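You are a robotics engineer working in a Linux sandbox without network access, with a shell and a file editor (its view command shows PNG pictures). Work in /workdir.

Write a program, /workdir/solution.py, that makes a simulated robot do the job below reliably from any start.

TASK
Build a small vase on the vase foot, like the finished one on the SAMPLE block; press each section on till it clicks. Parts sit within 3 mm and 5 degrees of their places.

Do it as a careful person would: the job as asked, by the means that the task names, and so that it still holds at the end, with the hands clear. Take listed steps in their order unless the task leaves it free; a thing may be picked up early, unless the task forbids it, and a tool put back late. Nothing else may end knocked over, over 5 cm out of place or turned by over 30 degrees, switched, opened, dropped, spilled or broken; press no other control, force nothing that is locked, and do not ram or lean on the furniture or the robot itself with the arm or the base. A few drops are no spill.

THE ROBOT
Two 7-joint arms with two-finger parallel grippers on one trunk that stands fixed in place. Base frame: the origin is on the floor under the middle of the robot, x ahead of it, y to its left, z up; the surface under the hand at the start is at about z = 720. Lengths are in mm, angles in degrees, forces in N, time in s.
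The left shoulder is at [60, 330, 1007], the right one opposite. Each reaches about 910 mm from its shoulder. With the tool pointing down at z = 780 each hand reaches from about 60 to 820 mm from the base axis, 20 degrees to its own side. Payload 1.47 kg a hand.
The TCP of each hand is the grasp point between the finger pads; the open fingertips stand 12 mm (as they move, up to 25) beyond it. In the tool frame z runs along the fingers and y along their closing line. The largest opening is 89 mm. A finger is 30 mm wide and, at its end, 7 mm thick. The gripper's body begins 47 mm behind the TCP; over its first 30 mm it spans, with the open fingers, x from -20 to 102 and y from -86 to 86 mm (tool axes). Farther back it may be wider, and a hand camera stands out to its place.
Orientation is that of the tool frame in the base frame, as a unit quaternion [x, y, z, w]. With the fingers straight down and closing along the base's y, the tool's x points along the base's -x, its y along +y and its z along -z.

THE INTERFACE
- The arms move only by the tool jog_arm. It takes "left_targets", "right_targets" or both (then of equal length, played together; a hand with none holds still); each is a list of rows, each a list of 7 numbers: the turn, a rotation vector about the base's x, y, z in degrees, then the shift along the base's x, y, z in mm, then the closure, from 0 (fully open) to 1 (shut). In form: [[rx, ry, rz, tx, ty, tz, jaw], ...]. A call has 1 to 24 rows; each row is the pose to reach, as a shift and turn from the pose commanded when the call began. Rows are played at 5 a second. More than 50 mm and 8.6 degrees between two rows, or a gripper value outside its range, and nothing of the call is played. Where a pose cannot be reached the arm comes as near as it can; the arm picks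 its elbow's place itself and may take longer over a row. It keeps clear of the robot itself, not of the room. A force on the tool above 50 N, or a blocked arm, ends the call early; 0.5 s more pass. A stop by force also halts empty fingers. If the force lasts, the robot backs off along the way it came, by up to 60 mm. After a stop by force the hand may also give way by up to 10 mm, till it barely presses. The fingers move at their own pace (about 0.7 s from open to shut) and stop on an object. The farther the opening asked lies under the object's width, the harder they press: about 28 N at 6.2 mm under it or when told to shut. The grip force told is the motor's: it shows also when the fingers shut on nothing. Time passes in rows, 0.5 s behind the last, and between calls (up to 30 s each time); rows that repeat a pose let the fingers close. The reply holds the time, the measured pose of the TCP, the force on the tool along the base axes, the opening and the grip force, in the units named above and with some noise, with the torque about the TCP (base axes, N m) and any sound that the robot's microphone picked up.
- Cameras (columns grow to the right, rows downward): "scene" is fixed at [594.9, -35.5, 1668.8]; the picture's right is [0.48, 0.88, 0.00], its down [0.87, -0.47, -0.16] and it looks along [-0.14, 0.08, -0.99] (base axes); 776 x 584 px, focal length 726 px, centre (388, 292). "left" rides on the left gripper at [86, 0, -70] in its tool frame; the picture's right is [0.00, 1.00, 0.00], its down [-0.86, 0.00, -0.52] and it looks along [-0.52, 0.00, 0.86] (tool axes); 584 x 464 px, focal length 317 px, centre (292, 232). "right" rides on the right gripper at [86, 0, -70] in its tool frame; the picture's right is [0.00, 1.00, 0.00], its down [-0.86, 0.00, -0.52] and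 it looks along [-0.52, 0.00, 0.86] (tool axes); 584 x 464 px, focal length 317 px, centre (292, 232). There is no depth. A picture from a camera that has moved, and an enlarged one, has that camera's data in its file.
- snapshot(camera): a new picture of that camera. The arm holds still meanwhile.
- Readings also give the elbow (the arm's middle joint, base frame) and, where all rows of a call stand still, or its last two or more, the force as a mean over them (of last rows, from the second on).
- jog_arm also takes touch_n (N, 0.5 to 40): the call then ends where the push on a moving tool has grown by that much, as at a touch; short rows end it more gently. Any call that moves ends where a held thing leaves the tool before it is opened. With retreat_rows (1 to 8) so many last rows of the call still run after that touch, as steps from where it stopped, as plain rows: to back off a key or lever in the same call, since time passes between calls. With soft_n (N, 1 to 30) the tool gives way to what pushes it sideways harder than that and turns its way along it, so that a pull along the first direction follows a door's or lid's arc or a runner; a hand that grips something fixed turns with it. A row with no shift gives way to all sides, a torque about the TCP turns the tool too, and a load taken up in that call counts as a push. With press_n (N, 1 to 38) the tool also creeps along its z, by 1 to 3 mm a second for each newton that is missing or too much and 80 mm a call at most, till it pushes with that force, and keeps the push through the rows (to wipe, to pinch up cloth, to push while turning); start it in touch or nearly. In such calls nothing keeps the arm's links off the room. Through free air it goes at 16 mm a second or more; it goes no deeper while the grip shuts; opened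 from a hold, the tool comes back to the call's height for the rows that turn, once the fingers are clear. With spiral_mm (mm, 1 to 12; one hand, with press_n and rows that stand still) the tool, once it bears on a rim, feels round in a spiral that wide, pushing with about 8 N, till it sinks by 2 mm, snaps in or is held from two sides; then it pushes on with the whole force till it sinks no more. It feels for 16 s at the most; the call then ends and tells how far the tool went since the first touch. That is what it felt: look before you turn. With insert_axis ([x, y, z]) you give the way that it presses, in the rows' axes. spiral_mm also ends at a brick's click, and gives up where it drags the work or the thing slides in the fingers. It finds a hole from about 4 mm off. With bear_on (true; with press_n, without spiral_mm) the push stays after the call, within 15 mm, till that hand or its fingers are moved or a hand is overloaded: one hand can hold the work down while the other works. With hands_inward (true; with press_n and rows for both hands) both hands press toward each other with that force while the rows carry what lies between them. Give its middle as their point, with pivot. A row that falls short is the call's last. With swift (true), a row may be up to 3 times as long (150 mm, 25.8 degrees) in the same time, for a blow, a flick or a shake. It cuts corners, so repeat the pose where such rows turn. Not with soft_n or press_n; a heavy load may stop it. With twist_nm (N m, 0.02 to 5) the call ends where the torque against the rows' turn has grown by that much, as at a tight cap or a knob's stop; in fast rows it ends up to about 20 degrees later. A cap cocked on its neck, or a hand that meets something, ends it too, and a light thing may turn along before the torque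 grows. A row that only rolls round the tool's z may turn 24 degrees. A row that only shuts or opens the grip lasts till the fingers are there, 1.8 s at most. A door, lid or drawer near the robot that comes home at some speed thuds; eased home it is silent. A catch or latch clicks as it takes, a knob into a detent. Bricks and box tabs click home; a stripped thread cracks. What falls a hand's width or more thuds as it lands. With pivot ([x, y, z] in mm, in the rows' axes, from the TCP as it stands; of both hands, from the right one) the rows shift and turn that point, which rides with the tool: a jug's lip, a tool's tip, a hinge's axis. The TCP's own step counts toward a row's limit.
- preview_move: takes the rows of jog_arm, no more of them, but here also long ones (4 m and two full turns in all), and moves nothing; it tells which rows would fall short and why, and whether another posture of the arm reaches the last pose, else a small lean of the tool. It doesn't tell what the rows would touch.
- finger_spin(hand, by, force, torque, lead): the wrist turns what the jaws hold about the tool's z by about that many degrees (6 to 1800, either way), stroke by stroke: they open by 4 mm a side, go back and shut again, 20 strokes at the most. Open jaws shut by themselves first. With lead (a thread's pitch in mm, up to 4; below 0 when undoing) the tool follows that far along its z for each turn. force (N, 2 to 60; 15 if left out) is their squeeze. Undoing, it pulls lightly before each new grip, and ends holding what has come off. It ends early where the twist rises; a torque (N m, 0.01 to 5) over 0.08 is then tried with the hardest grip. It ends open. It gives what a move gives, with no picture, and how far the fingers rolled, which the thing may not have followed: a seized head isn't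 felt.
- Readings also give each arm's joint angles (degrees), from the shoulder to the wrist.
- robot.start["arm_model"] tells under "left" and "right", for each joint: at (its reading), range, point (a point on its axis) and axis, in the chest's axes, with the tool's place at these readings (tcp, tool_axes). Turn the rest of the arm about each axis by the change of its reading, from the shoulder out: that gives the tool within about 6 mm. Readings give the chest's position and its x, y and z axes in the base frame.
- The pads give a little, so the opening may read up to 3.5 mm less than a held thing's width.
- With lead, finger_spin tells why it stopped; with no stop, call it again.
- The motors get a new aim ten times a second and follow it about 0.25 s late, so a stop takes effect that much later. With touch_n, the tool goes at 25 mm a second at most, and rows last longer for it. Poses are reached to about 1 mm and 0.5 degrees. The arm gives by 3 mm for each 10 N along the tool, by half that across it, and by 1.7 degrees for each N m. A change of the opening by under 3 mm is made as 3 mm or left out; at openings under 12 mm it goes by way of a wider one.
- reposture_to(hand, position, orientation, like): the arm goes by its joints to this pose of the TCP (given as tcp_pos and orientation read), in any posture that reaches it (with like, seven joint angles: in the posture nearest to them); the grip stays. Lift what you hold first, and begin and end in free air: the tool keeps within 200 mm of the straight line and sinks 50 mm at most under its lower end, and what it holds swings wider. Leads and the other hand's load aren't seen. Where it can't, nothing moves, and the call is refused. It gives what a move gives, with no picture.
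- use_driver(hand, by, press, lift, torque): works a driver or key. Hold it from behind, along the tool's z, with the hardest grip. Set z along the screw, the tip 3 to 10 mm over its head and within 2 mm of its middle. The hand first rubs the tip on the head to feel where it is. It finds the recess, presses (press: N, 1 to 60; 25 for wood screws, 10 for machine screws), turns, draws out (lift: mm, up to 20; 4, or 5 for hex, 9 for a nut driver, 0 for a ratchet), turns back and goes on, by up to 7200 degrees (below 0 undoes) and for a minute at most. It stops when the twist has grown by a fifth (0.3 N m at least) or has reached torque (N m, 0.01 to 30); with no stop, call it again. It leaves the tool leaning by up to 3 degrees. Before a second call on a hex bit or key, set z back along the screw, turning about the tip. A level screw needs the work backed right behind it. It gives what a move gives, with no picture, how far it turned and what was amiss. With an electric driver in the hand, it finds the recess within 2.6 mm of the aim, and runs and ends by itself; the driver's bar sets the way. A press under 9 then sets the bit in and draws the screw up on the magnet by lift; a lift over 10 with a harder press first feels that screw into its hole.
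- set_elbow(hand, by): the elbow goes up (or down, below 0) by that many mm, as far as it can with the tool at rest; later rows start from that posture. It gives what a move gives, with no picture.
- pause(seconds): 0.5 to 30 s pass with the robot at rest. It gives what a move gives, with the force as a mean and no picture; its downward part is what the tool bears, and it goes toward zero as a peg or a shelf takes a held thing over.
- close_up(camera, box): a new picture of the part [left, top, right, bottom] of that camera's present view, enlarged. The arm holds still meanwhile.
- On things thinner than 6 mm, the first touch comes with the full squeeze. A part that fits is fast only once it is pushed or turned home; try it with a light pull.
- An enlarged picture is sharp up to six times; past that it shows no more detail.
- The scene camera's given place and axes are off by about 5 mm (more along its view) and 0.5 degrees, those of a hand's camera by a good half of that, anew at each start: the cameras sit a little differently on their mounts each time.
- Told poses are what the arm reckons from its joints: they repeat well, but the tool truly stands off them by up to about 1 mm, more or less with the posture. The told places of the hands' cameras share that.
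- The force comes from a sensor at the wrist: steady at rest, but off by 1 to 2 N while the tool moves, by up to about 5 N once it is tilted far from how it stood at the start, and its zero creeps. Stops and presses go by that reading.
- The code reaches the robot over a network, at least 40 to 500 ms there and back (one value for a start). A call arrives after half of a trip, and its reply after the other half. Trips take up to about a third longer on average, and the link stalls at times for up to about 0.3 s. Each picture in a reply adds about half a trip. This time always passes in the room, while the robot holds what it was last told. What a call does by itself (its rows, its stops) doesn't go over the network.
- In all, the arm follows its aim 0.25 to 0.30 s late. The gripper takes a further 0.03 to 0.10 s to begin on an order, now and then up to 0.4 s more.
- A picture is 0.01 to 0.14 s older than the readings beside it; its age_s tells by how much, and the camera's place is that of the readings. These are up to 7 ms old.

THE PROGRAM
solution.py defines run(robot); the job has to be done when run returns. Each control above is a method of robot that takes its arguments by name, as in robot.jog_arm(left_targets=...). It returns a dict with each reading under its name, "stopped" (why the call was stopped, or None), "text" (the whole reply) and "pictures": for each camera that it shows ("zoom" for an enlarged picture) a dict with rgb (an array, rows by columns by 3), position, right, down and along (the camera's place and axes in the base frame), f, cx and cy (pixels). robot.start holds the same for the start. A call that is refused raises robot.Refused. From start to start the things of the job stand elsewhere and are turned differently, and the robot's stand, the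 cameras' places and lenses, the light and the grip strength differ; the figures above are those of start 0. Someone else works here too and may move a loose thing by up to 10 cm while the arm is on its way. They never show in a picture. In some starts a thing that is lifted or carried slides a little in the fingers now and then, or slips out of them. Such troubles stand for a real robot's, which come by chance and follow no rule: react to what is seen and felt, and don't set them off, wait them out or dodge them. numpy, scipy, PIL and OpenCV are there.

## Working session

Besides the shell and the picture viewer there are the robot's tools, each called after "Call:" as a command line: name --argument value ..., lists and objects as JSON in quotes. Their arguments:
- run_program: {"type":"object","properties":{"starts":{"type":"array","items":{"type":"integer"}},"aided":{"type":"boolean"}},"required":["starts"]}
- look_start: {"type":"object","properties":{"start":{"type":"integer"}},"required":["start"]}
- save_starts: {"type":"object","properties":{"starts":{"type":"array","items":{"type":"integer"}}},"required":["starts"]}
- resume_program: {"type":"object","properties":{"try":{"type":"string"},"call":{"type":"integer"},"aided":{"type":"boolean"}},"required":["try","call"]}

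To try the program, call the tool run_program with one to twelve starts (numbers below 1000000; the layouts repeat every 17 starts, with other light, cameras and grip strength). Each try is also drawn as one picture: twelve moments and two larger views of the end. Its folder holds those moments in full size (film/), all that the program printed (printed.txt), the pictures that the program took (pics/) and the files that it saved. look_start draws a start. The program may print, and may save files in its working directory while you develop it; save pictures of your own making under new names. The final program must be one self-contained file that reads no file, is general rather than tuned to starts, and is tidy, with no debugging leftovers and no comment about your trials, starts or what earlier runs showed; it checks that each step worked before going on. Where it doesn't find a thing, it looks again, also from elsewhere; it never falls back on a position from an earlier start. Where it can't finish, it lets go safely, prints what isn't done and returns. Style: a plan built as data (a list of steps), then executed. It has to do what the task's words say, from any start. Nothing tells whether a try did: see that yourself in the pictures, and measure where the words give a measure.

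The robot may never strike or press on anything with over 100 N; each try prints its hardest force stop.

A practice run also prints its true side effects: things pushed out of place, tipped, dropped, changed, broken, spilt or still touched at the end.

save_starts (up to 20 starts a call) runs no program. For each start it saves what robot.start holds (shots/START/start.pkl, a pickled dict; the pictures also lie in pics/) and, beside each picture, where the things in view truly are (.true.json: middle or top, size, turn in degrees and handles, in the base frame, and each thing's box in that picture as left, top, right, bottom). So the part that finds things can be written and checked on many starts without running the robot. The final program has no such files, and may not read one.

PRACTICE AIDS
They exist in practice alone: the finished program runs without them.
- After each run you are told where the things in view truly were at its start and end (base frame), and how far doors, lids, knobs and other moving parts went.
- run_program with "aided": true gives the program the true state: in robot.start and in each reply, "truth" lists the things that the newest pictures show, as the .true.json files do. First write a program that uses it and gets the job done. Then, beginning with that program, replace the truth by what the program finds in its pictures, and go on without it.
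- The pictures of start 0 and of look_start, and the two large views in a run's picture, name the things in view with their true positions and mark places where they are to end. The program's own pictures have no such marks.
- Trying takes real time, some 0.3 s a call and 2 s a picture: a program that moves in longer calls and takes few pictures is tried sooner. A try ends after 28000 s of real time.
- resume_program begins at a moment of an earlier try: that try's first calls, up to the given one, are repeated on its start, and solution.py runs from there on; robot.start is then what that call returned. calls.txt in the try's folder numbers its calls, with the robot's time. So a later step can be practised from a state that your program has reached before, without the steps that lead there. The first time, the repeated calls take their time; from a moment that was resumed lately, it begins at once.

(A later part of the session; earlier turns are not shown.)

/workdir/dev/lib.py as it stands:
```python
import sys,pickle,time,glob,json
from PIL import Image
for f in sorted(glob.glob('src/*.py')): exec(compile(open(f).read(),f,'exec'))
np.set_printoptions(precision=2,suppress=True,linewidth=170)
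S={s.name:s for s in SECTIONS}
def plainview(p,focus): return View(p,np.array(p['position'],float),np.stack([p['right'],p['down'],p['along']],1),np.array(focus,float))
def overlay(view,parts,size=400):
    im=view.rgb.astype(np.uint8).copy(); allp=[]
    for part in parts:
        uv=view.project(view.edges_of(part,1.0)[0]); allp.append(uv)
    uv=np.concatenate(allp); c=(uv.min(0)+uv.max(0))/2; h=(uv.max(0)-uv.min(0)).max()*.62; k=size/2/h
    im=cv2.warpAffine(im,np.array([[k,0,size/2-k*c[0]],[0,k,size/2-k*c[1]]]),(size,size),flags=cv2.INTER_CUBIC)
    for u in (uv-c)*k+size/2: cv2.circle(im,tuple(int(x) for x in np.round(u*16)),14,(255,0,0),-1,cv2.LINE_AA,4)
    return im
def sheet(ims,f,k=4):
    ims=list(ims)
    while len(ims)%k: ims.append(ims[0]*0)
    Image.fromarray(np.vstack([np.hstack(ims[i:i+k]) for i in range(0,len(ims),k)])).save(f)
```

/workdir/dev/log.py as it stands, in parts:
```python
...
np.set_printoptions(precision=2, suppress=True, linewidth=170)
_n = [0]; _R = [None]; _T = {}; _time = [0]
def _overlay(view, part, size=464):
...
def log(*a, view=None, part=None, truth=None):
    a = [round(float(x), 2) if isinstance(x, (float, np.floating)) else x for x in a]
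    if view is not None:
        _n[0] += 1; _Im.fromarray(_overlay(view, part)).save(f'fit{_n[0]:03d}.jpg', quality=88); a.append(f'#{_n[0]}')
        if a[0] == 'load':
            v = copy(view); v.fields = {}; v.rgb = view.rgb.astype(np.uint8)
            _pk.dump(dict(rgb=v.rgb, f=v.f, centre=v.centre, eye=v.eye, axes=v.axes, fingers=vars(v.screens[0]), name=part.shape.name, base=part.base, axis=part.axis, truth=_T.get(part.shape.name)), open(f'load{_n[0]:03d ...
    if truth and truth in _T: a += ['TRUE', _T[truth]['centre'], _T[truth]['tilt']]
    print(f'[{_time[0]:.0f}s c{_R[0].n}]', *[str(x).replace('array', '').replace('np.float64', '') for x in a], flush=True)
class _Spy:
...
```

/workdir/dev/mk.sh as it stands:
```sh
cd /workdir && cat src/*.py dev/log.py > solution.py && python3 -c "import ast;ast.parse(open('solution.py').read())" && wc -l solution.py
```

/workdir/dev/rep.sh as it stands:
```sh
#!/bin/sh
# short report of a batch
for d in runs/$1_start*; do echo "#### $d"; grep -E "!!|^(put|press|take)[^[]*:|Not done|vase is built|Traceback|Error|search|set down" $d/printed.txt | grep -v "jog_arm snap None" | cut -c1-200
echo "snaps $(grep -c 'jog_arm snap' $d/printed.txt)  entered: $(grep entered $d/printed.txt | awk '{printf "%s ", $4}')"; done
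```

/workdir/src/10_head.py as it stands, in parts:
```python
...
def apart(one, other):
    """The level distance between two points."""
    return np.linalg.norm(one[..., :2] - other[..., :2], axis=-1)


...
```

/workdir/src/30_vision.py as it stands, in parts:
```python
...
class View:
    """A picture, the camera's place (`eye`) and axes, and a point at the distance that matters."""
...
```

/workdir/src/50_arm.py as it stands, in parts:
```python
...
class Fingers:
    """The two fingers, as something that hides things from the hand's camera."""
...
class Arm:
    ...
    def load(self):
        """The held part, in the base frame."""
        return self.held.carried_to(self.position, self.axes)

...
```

Call:
run_program --starts '[17,19,21,22,25,28]' --aided true

```text
start 17: the program ran to its end; ended at 759 s after 351 calls; force stops 0; side effects: none; picture: runs/021_start17/film.png
truly, at the start (base frame, mm): vase foot middle [553.0, -65.0, 737.0], turned -129.0 degrees; lower belly cup middle [339.0, -127.0, 736.0], turned 4.0 degrees; belly ring middle [644.0, 28.0, 736.0], turned -171.0 degrees; shoulder ring middle [443.0, -190.0, 736.0], turned -16.0 degrees; neck cone middle [759.0, 55.0, 740.0], turned 25.0 degrees; neck collar middle [546.0, -197.0, 733.0], turned -120.0 degrees; neck bead middle [567.0, 176.0, 733.0], turned -70.0 degrees; throat tube middle [532.0, 6.0, 730.0], turned 103.0 degrees; fluted mouth middle [531.0, 85.0, 734.0], turned 49.0 degrees; small sample vase middle [679.0, -85.0, 857.0], turned -135.0 degrees; sample block middle [679.0, -85.0, 734.0], turned -135.0 degrees; hammer middle [658.0, -276.0, 736.0], turned -127.0 degrees
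truly, at the end (base frame, mm): vase foot middle [553.0, -65.0, 737.0], turned -129.0 degrees; lower belly cup middle [513.0, -144.0, 736.0], turned 2.0 degrees; belly ring middle [474.0, 10.0, 736.0], turned 174.0 degrees; shoulder ring middle [602.0, -132.0, 736.0], turned 86.0 degrees; neck cone middle [530.0, 126.0, 735.0], turned -86.0 degrees; neck collar middle [675.0, -200.0, 730.0], turned -161.0 degrees; neck bead middle [627.0, -12.0, 733.0], turned -118.0 degrees; throat tube middle [553.0, 9.0, 730.0], turned -27.0 degrees; fluted mouth middle [530.0, -18.0, 742.0], turned -155.0 degrees; small sample vase middle [679.0, -85.0, 857.0], turned -135.0 degrees; sample block middle [679.0, -85.0, 734.0], turned -135.0 degrees; hammer middle [658.0, -276.0, 736.0], turned -127.0 degrees; marker pen middle [757.0, -361.0, 729.0], turned -120.0 degrees; spanner middle [827.0, -50.0, 725.0], turned -130.0 degrees; punch block middle [940.0, -134.0, 746.0], turned -135.0 degrees
k 1.05
[628s c312]    found neck collar 1.2 0.0
[628s c312]    found belly ring 1.17 0.0
[628s c312]    found shoulder ring 1.39 180.0
[628s c312]    found neck cone 1.27 104.83
[628s c312]    found lower belly cup 1.2 0.0
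[628s c312]    found neck bead 0.86 114.4
[628s c312] survey {'neck collar': (([ 545., -195.,  733.]), (0.0)), 'shoulder ring': (([ 601., -131.,  736.]), (180.0)), 'neck cone': (([531., 126., 735.]), (105.0)), 'belly ring': (([475.,  10., 736.]), (0.0)), 'lower belly cup': (([ 513., -143.,  736.]), (0.0)), 'neck bead': (([632., -17., 731.]), (114.0))} [553.01 -64.52 720.  ]
[628s c312] ===== throat tube
[628s c314]    stack 1.05
[628s c322]    found neck collar 1.18 0.0
[628s c322]    found belly ring 1.18 0.0
[628s c322]    found shoulder ring 1.41 180.0
[628s c322]    found neck cone 1.27 104.83
[628s c322]    found lower belly cup 1.17 0.0
[628s c322]    found neck bead 0.86 114.4
[628s c322] survey {'neck collar': (([ 545., -195.,  733.]), (0.0)), 'shoulder ring': (([ 601., -131.,  736.]), (180.0)), 'neck cone': (([531., 126., 735.]), (105.0)), 'belly ring': (([475.,  10., 736.]), (0.0)), 'lower belly cup': (([ 513., -143.,  736.]), (0.0)), 'neck bead': (([632., -17., 731.]), (114.0))} [553.01 -64.53 720.  ]
[628s c322] ===== neck collar
[628s c324]    stack 1.05
[628s c332]    found neck collar 1.2 0.0
[628s c332]    found belly ring 1.18 0.0
[628s c332]    found shoulder ring 1.39 180.0
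[628s c332]    found neck cone 1.27 104.83
[628s c332]    found lower belly cup 1.17 0.0
[628s c332]    found neck bead 0.86 114.4
[628s c332] survey {'neck collar': (([ 545., -195.,  733.]), (0.0)), 'shoulder ring': (([ 601., -131.,  736.]), (180.0)), 'neck cone': (([531., 126., 735.]), (105.0)), 'belly ring': (([475.,  10., 736.]), (0.0)), 'lower belly cup': (([ 513., -143.,  736.]), (0.0)), 'neck bead': (([632., -17., 731.]), (114.0))} [553.01 -64.53 720.  ]
[628s c332] choose 2.9 ('left', ([ 546.14, -196.98,  765.76,  -62.26,   12.  ])) inf None
[731s c336] sight neck collar [ 546.32 -196.5   720.15] [ 1.21 -1.47  0.15] 0.56 [0.41 0.28] #25
[733s c338] sight neck collar [ 546.54 -196.77  720.56] [ 0.18 -0.28  0.56] 0.53 [] #26
[733s c338] both [ 546.4 -196.5  745.5] [ 0.05 -0.   -0.01] [0. 0. 1.] 0.55 0.53 TRUE [546.0, -197.0, 733.0] 0
[737s c340] down [-0.23 -0.25 -0.3 ] [ 0.5 -0.6 -0.2] None
[738s c341] grip 13.9 14.48 [-0.13 -0.15 -0.1 ] [ 0.3 -0.6  0.3] 27.3
[749s c347] dropped neck collar [ 505.47 -146.08  785.23] [675.0, -200.0, 730.0] 97

start 19: the program ran to its end; ended at 1049 s after 472 calls; force stops 0; side effects: bud throat on the floor; picture: runs/021_start19/film.png
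truly, at the start (base frame, mm): vase foot middle [485.0, -61.0, 737.0], turned 30.0 degrees; lower belly cup middle [583.0, -160.0, 736.0], turned 98.0 degrees; belly ring middle [613.0, 96.0, 736.0], turned -83.0 degrees; shoulder ring middle [440.0, -169.0, 736.0], turned 152.0 degrees; neck cone middle [667.0, -53.0, 740.0], turned -171.0 degrees; neck collar middle [570.0, -280.0, 733.0], turned -34.0 degrees; neck bead middle [732.0, 97.0, 733.0], turned -103.0 degrees; throat tube middle [577.0, -24.0, 730.0], turned 88.0 degrees; fluted mouth middle [699.0, 44.0, 734.0], turned -132.0 degrees
truly, at the end (base frame, mm): vase foot middle [485.0, -61.0, 737.0], turned 30.0 degrees; lower belly cup middle [632.0, -149.0, 748.0], turned -72.0 degrees; belly ring middle [535.0, -178.0, 736.0], turned -41.0 degrees; shoulder ring middle [579.0, 49.0, 736.0], turned 168.0 degrees; neck cone middle [568.0, -214.0, 740.0], turned 170.0 degrees; neck collar middle [541.0, -85.0, 733.0], turned -31.0 degrees; neck bead middle [556.0, -58.0, 733.0], turned 27.0 degrees; throat tube middle [309.0, -404.0, 15.0], turned -16.0 degrees; fluted mouth middle [554.0, -123.0, 736.0], turned -55.0 degrees; small sample vase middle [750.0, -85.0, 857.0], turned -135.0 degrees; sample block middle [750.0, -85.0, 734.0], turned -135.0 degrees; hammer middle [728.0, -276.0, 736.0], turned -127.0 degrees; spanner middle [898.0, -49.0, 725.0], turned -130.0 degrees; marker pen middle [827.0, -360.0, 729.0], turned -120.0 degrees
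  60.64 784.62] [553.0, -61.0, 733.0] 71
[866s c401] ===== fluted mouth
[879s c406]    stack 1.0
[879s c411]    found shoulder ring 1.41 0.0
[879s c411]    found fluted mouth 1.38 0.0
[879s c411]    found neck cone 1.34 0.0
[879s c411]    found lower belly cup 1.07 112.17
[879s c411]    found neck collar 0.99 0.0
[879s c411] survey {'fluted mouth': (([525., -68., 734.]), (0.0)), 'shoulder ring': (([579.,  50., 736.]), (0.0)), 'lower belly cup': (([ 632., -148.,  749.]), (112.0)), 'neck cone': (([ 567., -213.,  740.]), (0.0)), 'neck collar': (([ 577., -177.,  733.]), (0.0))} [484.1  -60.78 720.  ]
[879s c411] choose 4.88 ('left', ([525.24, -68.17, 754.88, -10.56,   0.  ])) inf None
[917s c415] sight fluted mouth [525.06 -68.19 719.81] [-0.18 -0.02 -0.19] 0.63 [] #35
[919s c417] sight fluted mouth [525.2  -67.9  720.09] [0.09 0.28 0.09] 0.59 [] #36
[919s c417] both [525.1  -67.88 746.96] [0.02 0.18 0.01] [0. 0. 1.] 0.57 0.59 TRUE [526.0, -69.0, 734.0] 0
[924s c419] down [-0.7   0.18  0.16] [ 0.  -0.2  0. ] None
[926s c420] grip 49.3 50.0 [-0.5  -0.02  0.66] [-0.6  0.1  2.4] 27.6
[938s c426] dropped fluted mouth [515.77 -85.72 785.16] [555.0, -106.0, 736.0] 63
[956s c435] ===== neck collar
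[965s c440]    stack 1.18
[965s c446]    found shoulder ring 1.38 0.0
[965s c446]    found neck cone 1.34 0.0
[965s c446]    found fluted mouth 1.15 62.19
[965s c446]    found lower belly cup 1.06 112.17
[965s c446]    found neck bead 1.01 78.0
[965s c446]    found neck collar 0.99 0.0
[965s c446] survey {'shoulder ring': (([579.,  50., 736.]), (0.0)), 'lower belly cup': (([ 632., -148.,  749.]), (112.0)), 'neck cone': (([ 567., -213.,  740.]), (0.0)), 'neck collar': (([ 577., -177.,  733.]), (0.0)), 'fluted mouth': (([ 554., -105.,  736.]), (62.0)), 'neck bead': (([555., -57., 733.]), (78.0))} [484.05 -60.77 720.  ]
[965s c446] choose 8.6 ('right', ([ 576.86, -176.9 ,  762.98,   76.5 ,    0.  ])) 8.64 ('right', 'spigot', ([ 576.86, -176.9 ,  762.98,   76.5 ,    0.  ]))
[1006s c450] sight neck collar [ 577.18 -177.09  720.13] [ 0.33 -0.19  0.13] 0.46 [0.35 0.21] #37
[1008s c452] sight neck collar [ 577.6  -177.29  720.49] [ 0.44 -0.17  0.49] 0.56 [] #38
[1008s c452] both [ 577.63 -177.13  746.29] [ 0.18 -0.06  0.02] [0. 0. 1.] 0.25 0.56 TRUE [577.0, -177.0, 733.0] 0
[1013s c455] down [-0.33  0.23 -0.42] [ 0.3 -0.8 -0.1] None
[1014s c456] grip 13.9 14.48 [-0.43  0.23 -0.42] [ 0.4 -0.9  0.6] 28.1
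[1028s c462] dropped neck collar [477.09 -57.48 785.91] [541.0, -85.0, 733.0] 0

start 21: the program ran to its end; ended at 1030 s after 435 calls; force stops 0; side effects: none; picture: runs/021_start21/film.png
truly, at the start (base frame, mm): vase foot middle [757.0, -33.0, 737.0], turned 9.0 degrees; lower belly cup middle [492.0, -58.0, 736.0], turned -94.0 degrees; belly ring middle [678.0, 86.0, 736.0], turned -113.0 degrees; shoulder ring middle [482.0, -200.0, 736.0], turned 47.0 degrees; neck cone middle [561.0, 9.0, 740.0], turned 38.0 degrees; neck collar middle [467.0, -333.0, 733.0], turned -33.0 degrees; neck bead middle [638.0, -74.0, 733.0], turned -166.0 degrees; throat tube middle [542.0, -144.0, 730.0], turned 96.0 degrees; fluted mouth middle [586.0, -193.0, 734.0], turned -58.0 degrees; small sample vase middle [714.0, -191.0, 857.0], turned -135.0 degrees
truly, at the end (base frame, mm): vase foot middle [757.0, -33.0, 737.0], turned 9.0 degrees; lower belly cup middle [583.0, -335.0, 736.0], turned -109.0 degrees; belly ring middle [715.0, -43.0, 746.0], turned -62.0 degrees; shoulder ring middle [461.0, -148.0, 736.0], turned 45.0 degrees; neck cone middle [497.0, -127.0, 734.0], turned -77.0 degrees; neck collar middle [565.0, -103.0, 730.0], turned 50.0 degrees; neck bead middle [584.0, -8.0, 733.0], turned -25.0 degrees; throat tube middle [680.0, -74.0, 735.0], turned -167.0 degrees; fluted mouth middle [578.0, -238.0, 736.0], turned -63.0 degrees; small sample vase middle [714.0, -191.0, 857.0], turned -135.0 degrees; sample block middle [714.0, -191.0, 734.0], turned -135.0 degrees; spanner middle [863.0, -155.0, 725.0], turned -130.0 degrees
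: (([ 565., -103.,  730.]), (97.0))} [757.6  -33.89 720.  ]
[872s c392] choose 9.77 ('right', ([557.39, -15.88, 754.71,   2.35, -12.  ])) 9.16 ('right', 'spigot', ([555.76, -15.95, 763.54,  17.35,   0.  ]))
[910s c395] sight fluted mouth [554.04 -14.75 718.22] [-1.71  1.2  -1.78] 0.55 [] #35
[912s c397] sight fluted mouth [555.19 -15.08 720.02] [ 0.3  -0.32  0.02] 0.43 [] #36
[912s c397] both [554.42 -15.14 746.25] [-0.04 -0.3   0.05] [0. 0. 1.] 0.43 0.43 TRUE [556.0, -16.0, 734.0] 3
[917s c399] down [0.04 0.08 0.24] [ 0.2  0.  -0.5] None
[918s c400] grip 49.1 50.0 [0.24 0.18 0.74] [-0.4 -0.4  2.2] 27.6
[930s c405] dropped fluted mouth [ 577.42 -314.38  784.25] [578.0, -238.0, 736.0] 63
[945s c412] ===== throat tube
[956s c417]    stack 1.05
[956s c423]    found shoulder ring 1.27 0.0
[956s c423]    found neck bead 1.01 0.0
[956s c423]    found lower belly cup 1.46 180.0
[956s c423]    found fluted mouth 1.17 62.19
[956s c423]    found throat tube 1.16 180.0
[956s c423]    found neck collar 1.05 96.82
[956s c423] survey {'shoulder ring': (([ 461., -147.,  736.]), (0.0)), 'neck bead': (([584.,  -8., 733.]), (0.0)), 'lower belly cup': (([ 582., -335.,  736.]), (180.0)), 'throat tube': (([680., -74., 735.]), (180.0)), 'neck collar': (([ 565., -103.,  730.]), (97.0)), 'fluted mouth': (([ 577., -239.,  736.]), (62.0))} [757.5  -33.79 720.  ]
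[956s c423] choose inf ('left', ([652.89, -56.89, 752.35, 146.87,   0.  ])) inf None
TROUBLE throat tube no hand can get a grip on the throat tube
[956s c423] ===== neck bead
[956s c425]    stack 1.04
[956s c431]    found shoulder ring 1.24 0.0
[956s c431]    found neck bead 1.01 0.0
[956s c431]    found lower belly cup 1.44 180.0
[956s c431]    found fluted mouth 1.17 62.19
[956s c431]    found throat tube 1.16 180.0
[956s c431]    found neck collar 1.05 96.82
[956s c431]    found neck cone 0.93 104.83
[956s c431] survey {'shoulder ring': (([ 461., -147.,  736.]), (0.0)), 'neck bead': (([584.,  -8., 733.]), (0.0)), 'lower belly cup': (([ 582., -335.,  736.]), (180.0)), 'throat tube': (([680., -74., 735.]), (180.0)), 'neck collar': (([ 565., -103.,  730.]), (97.0)), 'fluted mouth': (([ 577., -239.,  736.]), (62.0)), 'neck cone': (([ 497., -127.,  735.]), (105.0))} [757.51 -33.79 720.  ]
[956s c431] choose 3.68 ('right', ([585.33,  -8.82, 767.12, -28.45,  20.  ])) inf None
[1030s c435] sight neck bead [583.81  -7.3  728.4 ] [-0.29  0.85  8.4 ] 0.29 [0.33 0.29] #37
TROUBLE neck bead the neck bead is not where it seemed to be

start 22: the program ran to its end; ended at 989 s after 491 calls; force stops 0; side effects: bud collar on the floor; picture: runs/021_start22/film.png
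truly, at the start (base frame, mm): vase foot middle [524.0, -66.0, 737.0], turned -9.0 degrees; lower belly cup middle [429.0, -19.0, 736.0], turned 154.0 degrees; belly ring middle [591.0, 114.0, 736.0], turned -34.0 degrees; shoulder ring middle [452.0, -182.0, 736.0], turned 52.0 degrees; neck cone middle [716.0, 323.0, 740.0], turned 52.0 degrees; neck collar middle [598.0, 29.0, 733.0], turned 58.0 degrees; neck bead middle [484.0, 189.0, 733.0], turned -151.0 degrees; throat tube middle [404.0, -93.0, 730.0], turned -158.0 degrees; fluted mouth middle [501.0, 67.0, 734.0], turned 109.0 degrees; small sample vase middle [679.0, -14.0, 857.0], turned -135.0 degrees; sample block middle [679.0, -14.0, 734.0], turned -135.0 degrees; hammer middle [658.0, -205.0, 736.0], turned -127.0 degrees
truly, at the end (base frame, mm): vase foot middle [524.0, -66.0, 737.0], turned -9.0 degrees; lower belly cup middle [478.0, 54.0, 736.0], turned 121.0 degrees; belly ring middle [436.0, -77.0, 736.0], turned -38.0 degrees; shoulder ring middle [531.0, -46.0, 752.0], turned 62.0 degrees; neck cone middle [662.0, 94.0, 735.0], turned 91.0 degrees; neck collar middle [242.0, 593.0, 10.0], turned -162.0 degrees; neck bead middle [404.0, -4.0, 733.0], turned -95.0 degrees; throat tube middle [431.0, 38.0, 730.0], turned -93.0 degrees; fluted mouth middle [453.0, 45.0, 760.0], turned -61.0 degrees; small sample vase middle [679.0, -14.0, 857.0], turned -135.0 degrees; sample block middle [679.0, -14.0, 734.0], turned -135.0 degrees; hammer middle [658.0, -205.0, 736.0], turned -127.0 degrees; spanner middle [827.0, 21.0, 725.0], turned -130.0 degrees
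mouth 1.33 0.0
[823s c429]    found neck bead 1.33 0.0
[823s c429]    found belly ring 1.32 0.0
[823s c429]    found lower belly cup 1.35 180.0
[823s c429]    found throat tube 1.09 85.71
[823s c429]    found neck cone 1.0 104.83
[823s c429] search right [ 621.91  -67.98 1080.     25.     25.  ] {'fluted mouth': (([560., 139., 734.]), (0.0)), 'belly ring': (([434., -78., 736.]), (0.0)), 'throat tube': (([ 371., -114.,  730.]), (86.0)), 'lower belly cup': (([476.,  53., 736.]), (180.0)), 'neck cone': (([660.,  93., 735.]), (105.0)), 'neck bead': (([403.,  -5., 733.]), (0.0))} True
[823s c429] choose 6.29 ('left', ([ 382.46, -136.36,  747.12,  -63.81,    0.  ])) 5.52 ('left', 'spigot', ([ 382.46, -136.36,  747.12,  -63.81,    0.  ]))
[866s c434] sight throat tube [ 366.19 -100.07  730.42] [1.46 0.26 1.35] 0.48 [0.19 0.19] #33
[869s c436] sight throat tube [ 366.49 -100.13  730.38] [ 0.57 -0.68  1.3 ] 0.49 [] #34
[869s c436] both [ 379.87 -127.22  732.2 ] [ 0.07  0.02 -0.01] [ 0.44 -0.89  0.06] 0.45 0.51 TRUE [373.0, -113.0, 730.0] 86
[873s c438] down [-0.55 -0.23 -0.46] [ 0.   0.  -0.2] None
[874s c439] grip 15.1 16.3 [-0.65 -0.23 -0.46] [-0.2 -0.1 -0.1] 28.2
[887s c445] dropped throat tube [481.79 -16.92 783.08] [434.0, 41.0, 730.0] 86
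[903s c454] ===== fluted mouth
[908s c457]    stack 0.6
[908s c466]    found fluted mouth 1.53 0.0
[908s c466]    found belly ring 1.28 0.0
[908s c466]    found neck bead 1.24 0.0
[908s c466]    found lower belly cup 1.43 180.0
[908s c466]    found throat tube 1.17 85.71
[908s c466]    found neck cone 1.05 104.83
[908s c466] survey {'fluted mouth': (([562., 140., 734.]), (0.0)), 'belly ring': (([435., -77., 736.]), (0.0)), 'lower belly cup': (([478.,  54., 736.]), (180.0)), 'neck cone': (([662.,  93., 735.]), (105.0)), 'neck bead': (([404.,  -4., 733.]), (0.0)), 'throat tube': (([434.,  41., 730.]), (86.0))} [523.33 -66.29 720.  ]
[908s c466] choose 2.8 ('left', ([561.88, 140.08, 754.88, -20.73,   0.  ])) inf None
[944s c469] sight fluted mouth [561.27 139.79 719.6 ] [-0.61 -0.29 -0.4 ] 0.62 [] #35
[946s c471] sight fluted mouth [560.87 139.78 719.1 ] [-0.49  0.03 -0.9 ] 0.54 [] #36
[946s c471] both [561.21 139.64 746.56] [-0.03 -0.08 -0.01] [0. 0. 1.] 0.62 0.53 TRUE [561.0, 140.0, 734.0] 0
[950s c473] down [ 0.09 -0.14  0.46] [ 0.1  0.  -0.3] None
[951s c474] grip 48.4 50.0 [-0.01 -0.24 -0.04] [ 0.1  0.  -0.4] 28.1
    !! c477 jog_arm thud None
[968s c481] dropped fluted mouth [496.06 -36.79 835.26] [453.0, 45.0, 760.0] 163

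start 25: the program ran to its end; ended at 974 s after 447 calls; force stops 0; side effects: none; picture: runs/021_start25/film.png
truly, at the start (base frame, mm): vase foot middle [550.0, 45.0, 737.0], turned -157.0 degrees; lower belly cup middle [396.0, -5.0, 736.0], turned 92.0 degrees; belly ring middle [642.0, 156.0, 736.0], turned -24.0 degrees; shoulder ring middle [393.0, -171.0, 736.0], turned 90.0 degrees; neck cone middle [469.0, 86.0, 740.0], turned -91.0 degrees; neck collar middle [550.0, -153.0, 733.0], turned -135.0 degrees; neck bead middle [589.0, -40.0, 733.0], turned -29.0 degrees; throat tube middle [411.0, -82.0, 730.0], turned 105.0 degrees; fluted mouth middle [521.0, 167.0, 734.0], turned -123.0 degrees; small sample vase middle [714.0, -49.0, 857.0], turned -135.0 degrees; hammer middle [693.0, -240.0, 736.0], turned -127.0 degrees; sample block middle [714.0, -49.0, 734.0], turned -135.0 degrees
truly, at the end (base frame, mm): vase foot middle [550.0, 45.0, 737.0], turned -157.0 degrees; lower belly cup middle [547.0, -23.0, 743.0], turned -74.0 degrees; belly ring middle [438.0, -62.0, 736.0], turned -59.0 degrees; shoulder ring middle [377.0, -79.0, 741.0], turned 38.0 degrees; neck cone middle [544.0, -123.0, 740.0], turned -107.0 degrees; neck collar middle [275.0, -83.0, 733.0], turned -118.0 degrees; neck bead middle [456.0, -26.0, 731.0], turned 25.0 degrees; throat tube middle [401.0, -106.0, 730.0], turned -101.0 degrees; fluted mouth middle [489.0, -242.0, 734.0], turned -158.0 degrees; small sample vase middle [714.0, -49.0, 857.0], turned -135.0 degrees; sample block middle [714.0, -49.0, 734.0], turned -135.0 degrees; hammer middle [693.0, -240.0, 736.0], turned -127.0 degrees
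 found shoulder ring 1.09 128.57
[809s c386] survey {'throat tube': (([ 401., -106.,  730.]), (86.0)), 'fluted mouth': (([503., -65., 734.]), (0.0)), 'lower belly cup': (([548., -22., 743.]), (68.0)), 'neck cone': (([ 544., -123.,  740.]), (0.0)), 'shoulder ring': (([377., -79., 741.]), (129.0)), 'neck bead': (([508., 142., 733.]), (0.0)), 'belly ring': (([439., -62., 736.]), (0.0)), 'neck collar': (([274., -84., 733.]), (0.0))} [550.34  45.83 720.  ]
[809s c386] choose 6.1 ('right', ([502.78, -65.11, 754.88,  15.89,   0.  ])) 5.49 ('left', 'spigot', ([502.78, -65.11, 763.54,  18.26,   0.  ]))
[847s c389] sight fluted mouth [502.89 -65.12 719.82] [ 0.11 -0.02 -0.18] 0.63 [] #32
[849s c391] sight fluted mouth [503.06 -65.5  719.94] [ 0.14 -0.36 -0.06] 0.56 [] #33
[849s c391] both [502.99 -65.52 746.84] [ 0.07 -0.26  0.  ] [0. 0. 1.] 0.51 0.56 TRUE [503.0, -65.0, 734.0] 0
[854s c394] down [-0.09  0.22 -0.32] [-0.7 -0.4 -0.5] None
[856s c395] grip 47.5 50.0 [ 0.01  0.02 -0.12] [-0.9 -0.2 -0.3] 27.4
[865s c400] dropped fluted mouth [ 429.37 -135.48  785.14] [489.0, -242.0, 734.0] 180
[882s c409] ===== neck bead
[893s c414]    stack 1.2
[893s c423]    found belly ring 1.41 0.0
[893s c423]    found neck cone 1.38 0.0
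[893s c423]    found neck bead 1.36 0.0
[893s c423]    found neck collar 1.22 0.0
[893s c423]    found fluted mouth 1.42 180.0
[893s c423]    found lower belly cup 1.15 68.24
[893s c423]    found throat tube 1.14 85.71
[893s c423]    found shoulder ring 1.1 128.57
[893s c423] survey {'throat tube': (([ 401., -106.,  730.]), (86.0)), 'lower belly cup': (([548., -22., 743.]), (68.0)), 'neck cone': (([ 544., -123.,  740.]), (0.0)), 'shoulder ring': (([377., -79., 741.]), (129.0)), 'neck bead': (([508., 142., 733.]), (0.0)), 'belly ring': (([439., -62., 736.]), (0.0)), 'neck collar': (([274., -84., 733.]), (0.0)), 'fluted mouth': (([ 490., -243.,  734.]), (180.0))} [550.25  45.92 720.  ]
[893s c423] choose 1.68 ('right', ([508.2 , 142.35, 763.17,  46.5 ,   0.  ])) inf None
[933s c427] sight neck bead [508.86 141.24 720.42] [ 0.66 -1.11  0.42] 0.52 [0.41 0.26] #34
[935s c429] sight neck bead [508.77 141.54 720.06] [-0.05  0.38  0.06] 0.59 [] #35
[935s c429] both [508.6  141.36 745.47] [-0.07  0.1  -0.02] [0. 0. 1.] 0.44 0.59 TRUE [508.0, 142.0, 733.0] 0
[940s c431] down [0.4  0.84 0.01] [-0.7 -0.2 -0.3] None
[941s c432] grip 12.7 13.6 [0.4  0.84 0.41] [-0.7 -0.3  0. ] 27.9
[952s c437] dropped neck bead [ 507.39 -106.83  784.7 ] [456.0, -26.0, 731.0] 113

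start 28: the program ran to its end; ended at 1064 s after 454 calls; force stops 0; side effects: none; picture: runs/021_start28/film.png
truly, at the start (base frame, mm): vase foot middle [463.0, -189.0, 737.0], turned -151.0 degrees; lower belly cup middle [407.0, -91.0, 736.0], turned -12.0 degrees; belly ring middle [634.0, -68.0, 736.0], turned 39.0 degrees; shoulder ring middle [599.0, -165.0, 736.0], turned -171.0 degrees; neck cone middle [712.0, 34.0, 740.0], turned -32.0 degrees; neck collar middle [487.0, -71.0, 733.0], turned -78.0 degrees; neck bead middle [527.0, -31.0, 733.0], turned 95.0 degrees; throat tube middle [503.0, -299.0, 730.0], turned -98.0 degrees; fluted mouth middle [630.0, 108.0, 734.0], turned 123.0 degrees; small sample vase middle [714.0, -120.0, 857.0], turned -135.0 degrees; hammer middle [693.0, -311.0, 736.0], turned -127.0 degrees; sample block middle [714.0, -120.0, 734.0], turned -135.0 degrees
truly, at the end (base frame, mm): vase foot middle [463.0, -189.0, 737.0], turned -151.0 degrees; lower belly cup middle [551.0, -124.0, 736.0], turned 2.0 degrees; belly ring middle [493.0, -110.0, 736.0], turned 29.0 degrees; shoulder ring middle [629.0, -120.0, 736.0], turned 3.0 degrees; neck cone middle [521.0, -59.0, 735.0], turned 151.0 degrees; neck collar middle [753.0, -76.0, 730.0], turned 90.0 degrees; neck bead middle [647.0, -195.0, 731.0], turned 164.0 degrees; throat tube middle [591.0, -103.0, 730.0], turned -114.0 degrees; fluted mouth middle [450.0, -21.0, 734.0], turned 85.0 degrees; small sample vase middle [714.0, -120.0, 857.0], turned -135.0 degrees; sample block middle [714.0, -120.0, 734.0], turned -135.0 degrees; spanner middle [863.0, -85.0, 725.0], turned -130.0 degrees; hammer middle [693.0, -311.0, 736.0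], turned -127.0 degrees; punch block middle [976.0, -170.0, 746.0], turned -135.0 degrees
  !! c407 jog_arm thud stopped in row 5 (left hand): the held thing left the tool; the commanded pose is now the measured one
TROUBLE neck collar the left hand stopped short: stopped in row 5 (left hand): the held thing left the tool; the commanded pose is now the measured one
[931s c407] ===== fluted mouth
[931s c407] recover 0.0 [578.7 -41.1 865.1] [578.72 -41.4  822.09]
[943s c414]    stack 1.1
[943s c418]    found fluted mouth 1.53 0.0
[943s c418]    found neck bead 1.2 114.4
[943s c418]    found neck collar 1.03 96.82
[943s c418] survey {'lower belly cup': (([ 551., -125.,  736.]), (0.0)), 'shoulder ring': (([ 630., -121.,  736.]), (180.0)), 'neck cone': (([522., -60., 735.]), (105.0)), 'belly ring': (([ 493., -110.,  736.]), (0.0)), 'throat tube': (([597., -64., 730.]), (86.0)), 'fluted mouth': (([560.,  -9., 734.]), (0.0)), 'neck bead': (([ 648., -196.,  731.]), (114.0)), 'neck collar': (([755., -77., 730.]), (97.0))} [ 462.89 -190.22  720.  ]
[943s c418] choose 4.96 ('right', ([560.29,  -8.64, 754.88,  77.71,   0.  ])) inf None
[981s c422] sight fluted mouth [559.73  -8.17 719.55] [-0.56  0.47 -0.45] 0.63 [] #35
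[983s c424] sight fluted mouth [559.75  -8.56 719.  ] [-0.   -0.45 -1.  ] 0.53 [] #36
[983s c424] both [559.82  -8.19 746.49] [ 0.05  0.   -0.01] [0. 0. 1.] 0.63 0.52 TRUE [560.0, -8.0, 734.0] 0
[987s c426] down [0.08 0.39 0.13] [ 0.6 -0.5  0.3] None
[988s c427] grip 49.2 50.0 [0.18 0.49 0.43] [ 0.6 -0.5  0.1] 28.9
    !! c430 jog_arm thud None
[1000s c433] dropped fluted mouth [553.31 -36.62 835.39] [450.0, -21.0, 734.0] 0
[1021s c443] ===== throat tube
[1026s c446]    stack 1.1
[1026s c450]    found fluted mouth 1.54 0.0
[1026s c450]    found neck bead 1.2 114.4
[1026s c450]    found neck collar 1.04 96.82
[1026s c450] survey {'lower belly cup': (([ 551., -125.,  736.]), (0.0)), 'shoulder ring': (([ 630., -121.,  736.]), (180.0)), 'neck cone': (([522., -60., 735.]), (105.0)), 'belly ring': (([ 493., -110.,  736.]), (0.0)), 'throat tube': (([597., -64., 730.]), (86.0)), 'neck bead': (([ 647., -196.,  731.]), (114.0)), 'neck collar': (([755., -77., 730.]), (97.0)), 'fluted mouth': (([450., -21., 734.]), (0.0))} [ 462.78 -190.24  720.  ]
[1026s c450] choose 18.54 ('right', ([619.74, -62.88, 748.24,   2.83,   4.29])) 10.1 ('left', 'ends', ([596.83, -64.01, 745.35, -57.17,   0.  ]))
[1064s c454] sight throat tube [576.74 -75.45 727.1 ] [ -4.83 -10.69  -1.98] 0.03 [0.03 0.04] #37
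TROUBLE throat tube the throat tube is not where it seemed to be
```

```bash
cd /workdir; python3 - <<'E'
p='dev/log.py'; s=open(p).read()
s=s.replace("for x in a], flush=True)","for x in a], flush=True, file=_F)").replace("_n = [0];","_F = open('log.txt', 'w'); _print = print\ndef print(*a, file=None, **k):\n    _print(*a, file=_F, flush=True)\n    if file is None and not str(a[0]).startswith('    !!'): _print(*a)\n_n = [0];")
open(p,'w').write(s)
E
sed -i 's/printed.txt/log.txt/g' dev/rep.sh
cat > dev/drops.py <<'E'
exec(open('dev/lib.py').read())
def log(*a,**k): pass
def unpack(d):
    v=View.__new__(View); v.rgb=d['rgb'].astype(np.float32); v.f=d['f']; v.centre=d['centre']; v.size=np.array(v.rgb.shape[1::-1]); v.eye=d['eye']; v.axes=d['axes']; v.scale=d['scale']; v.fields={}
    v.screens=[Fingers(**d['fingers'])] if d['fingers'] else []
    return v
FILES=sorted(glob.glob('runs/021_*/drop*.pkl'))
def rec(f): return pickle.load(open(f,'rb'))
E
cat > /tmp/c.py <<'E'
exec(open('dev/drops.py').read())
ims=[]
for i,f in enumerate(FILES):
    r=rec(f); t=r['truth'][r['name']]; c=np.array(t['centre']); sh=S[r['name']]
    k=min(sh.rests,key=lambda q:abs(90-q[0]-t['tilt']))
    odd=abs(90-k[0]-t['tilt'])>2.5 or abs(720+k[1]-c[2])>1.5
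    print(i,r['name'].split()[-1],'h%d d%d'%(r['load'][2]-720,apart(c,r['load'])),t['tilt'],int(c[2]),'ODD' if odd else '',len(r['views']),end=' | ')
    if odd:
        im=cv2.resize((r['views'][0] if r['views'] else r['zoom'])['rgb'],(320,254)); cv2.putText(im,f"{i} {r['name']} {t['tilt']}",(5,20),0,.6,(255,0,0),2); ims.append(im)
sheet(ims,'v/a.png',5)
E
python3 /tmp/c.py; grep -h TROUBLE runs/021*/printed.txt | cut -c1-120
```

```text
0 ring h68 d49 180 736  1 | 1 mouth h115 d110 157 742 ODD 4 | 2 cone h97 d20 105 735  4 | 3 bead h63 d32 72 733 ODD 3 | 4 ring h92 d47 0 736  4 | 5 cup h116 d39 0 736  4 | 6 collar h65 d177 97 730  1 | 7 tube h62 d71 86 730  4 | 8 mouth h65 d49 0 734  4 | 9 ring h118 d76 0 736  4 | 10 bead h63 d129 114 731  4 | 11 cup h67 d118 68 743  4 | 12 ring h91 d150 88 750  4 | 13 cone h72 d45 0 740  4 | 14 collar h63 d45 0 733  4 | 15 bead h64 d123 71 733 ODD 4 | 16 mouth h65 d44 63 736  4 | 17 collar h65 d69 0 733  4 | 18 ring h91 d40 0 736  4 | 19 bead h64 d62 180 733  4 | 20 ring h91 d29 143 746 ODD 3 | 21 mouth h114 d36 12 736 ODD 4 | 22 cup h117 d120 180 736  4 | 23 collar h64 d37 97 730  4 | 24 tube h87 d70 180 735  3 | 25 cone h122 d126 105 734  4 | 26 collar h60 d91 97 730  4 | 27 mouth h64 d76 63 736  3 | 28 mouth h114 d50 11 735 ODD 4 | 29 bead h89 d35 0 733  4 | 30 ring h67 d41 27 746 ODD 4 | 31 cup h67 d128 180 736  4 | 32 ring h68 d29 44 752 ODD 4 | 33 bead h65 d44 0 733  4 | 34 tube h63 d75 86 730  4 | 35 mouth h115 d92 163 760 ODD 4 | 36 mouth h116 d55 0 734  4 | 37 cup h118 d81 69 743  4 | 38 cone h72 d38 0 740  4 | 39 ring h68 d140 127 741  4 | 40 bead h65 d88 0 733  4 | 41 ring h93 d37 0 736  4 | 42 collar h115 d267 0 733  4 | 43 mouth h65 d122 180 734  4 | 44 bead h64 d95 113 731  4 | 45 cup h91 d38 0 736  4 | 46 ring h93 d82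 179 736  2 | 47 cone h120 d47 0 771 ODD 4 | 48 bead h113 d238 99 731  4 | 49 ring h92 d44 0 736  4 | 50 collar h63 d34 0 733  4 | 51 tube h86 d43 86 730  3 | 52 mouth h89 d47 0 734  4 | 53 bead h113 d136 114 731  4 | 54 mouth h115 d104 0 734  4 | TROUBLE neck collar the lower belly cup is not where it seemed to be
TROUBLE throat tube the throat tube is not where it seemed to be
TROUBLE neck bead the neck bead is not where it seemed to be
TROUBLE throat tube no hand can get a grip on the throat tube
TROUBLE neck bead the neck bead is not where it seemed to be
TROUBLE throat tube the throat tube is not where it seemed to be
TROUBLE neck cone the left hand stopped short: stopped in row 14 (left hand): the held thing left the tool; the commande
TROUBLE neck collar the fingers did not close on the neck collar
TROUBLE throat tube no hand can get a grip on the throat tube
TROUBLE throat tube no hand can get a grip on the throat tube
TROUBLE neck collar the left hand stopped short: stopped in row 5 (left hand): the held thing left the tool; the command
TROUBLE throat tube the throat tube is not where it seemed to be
```

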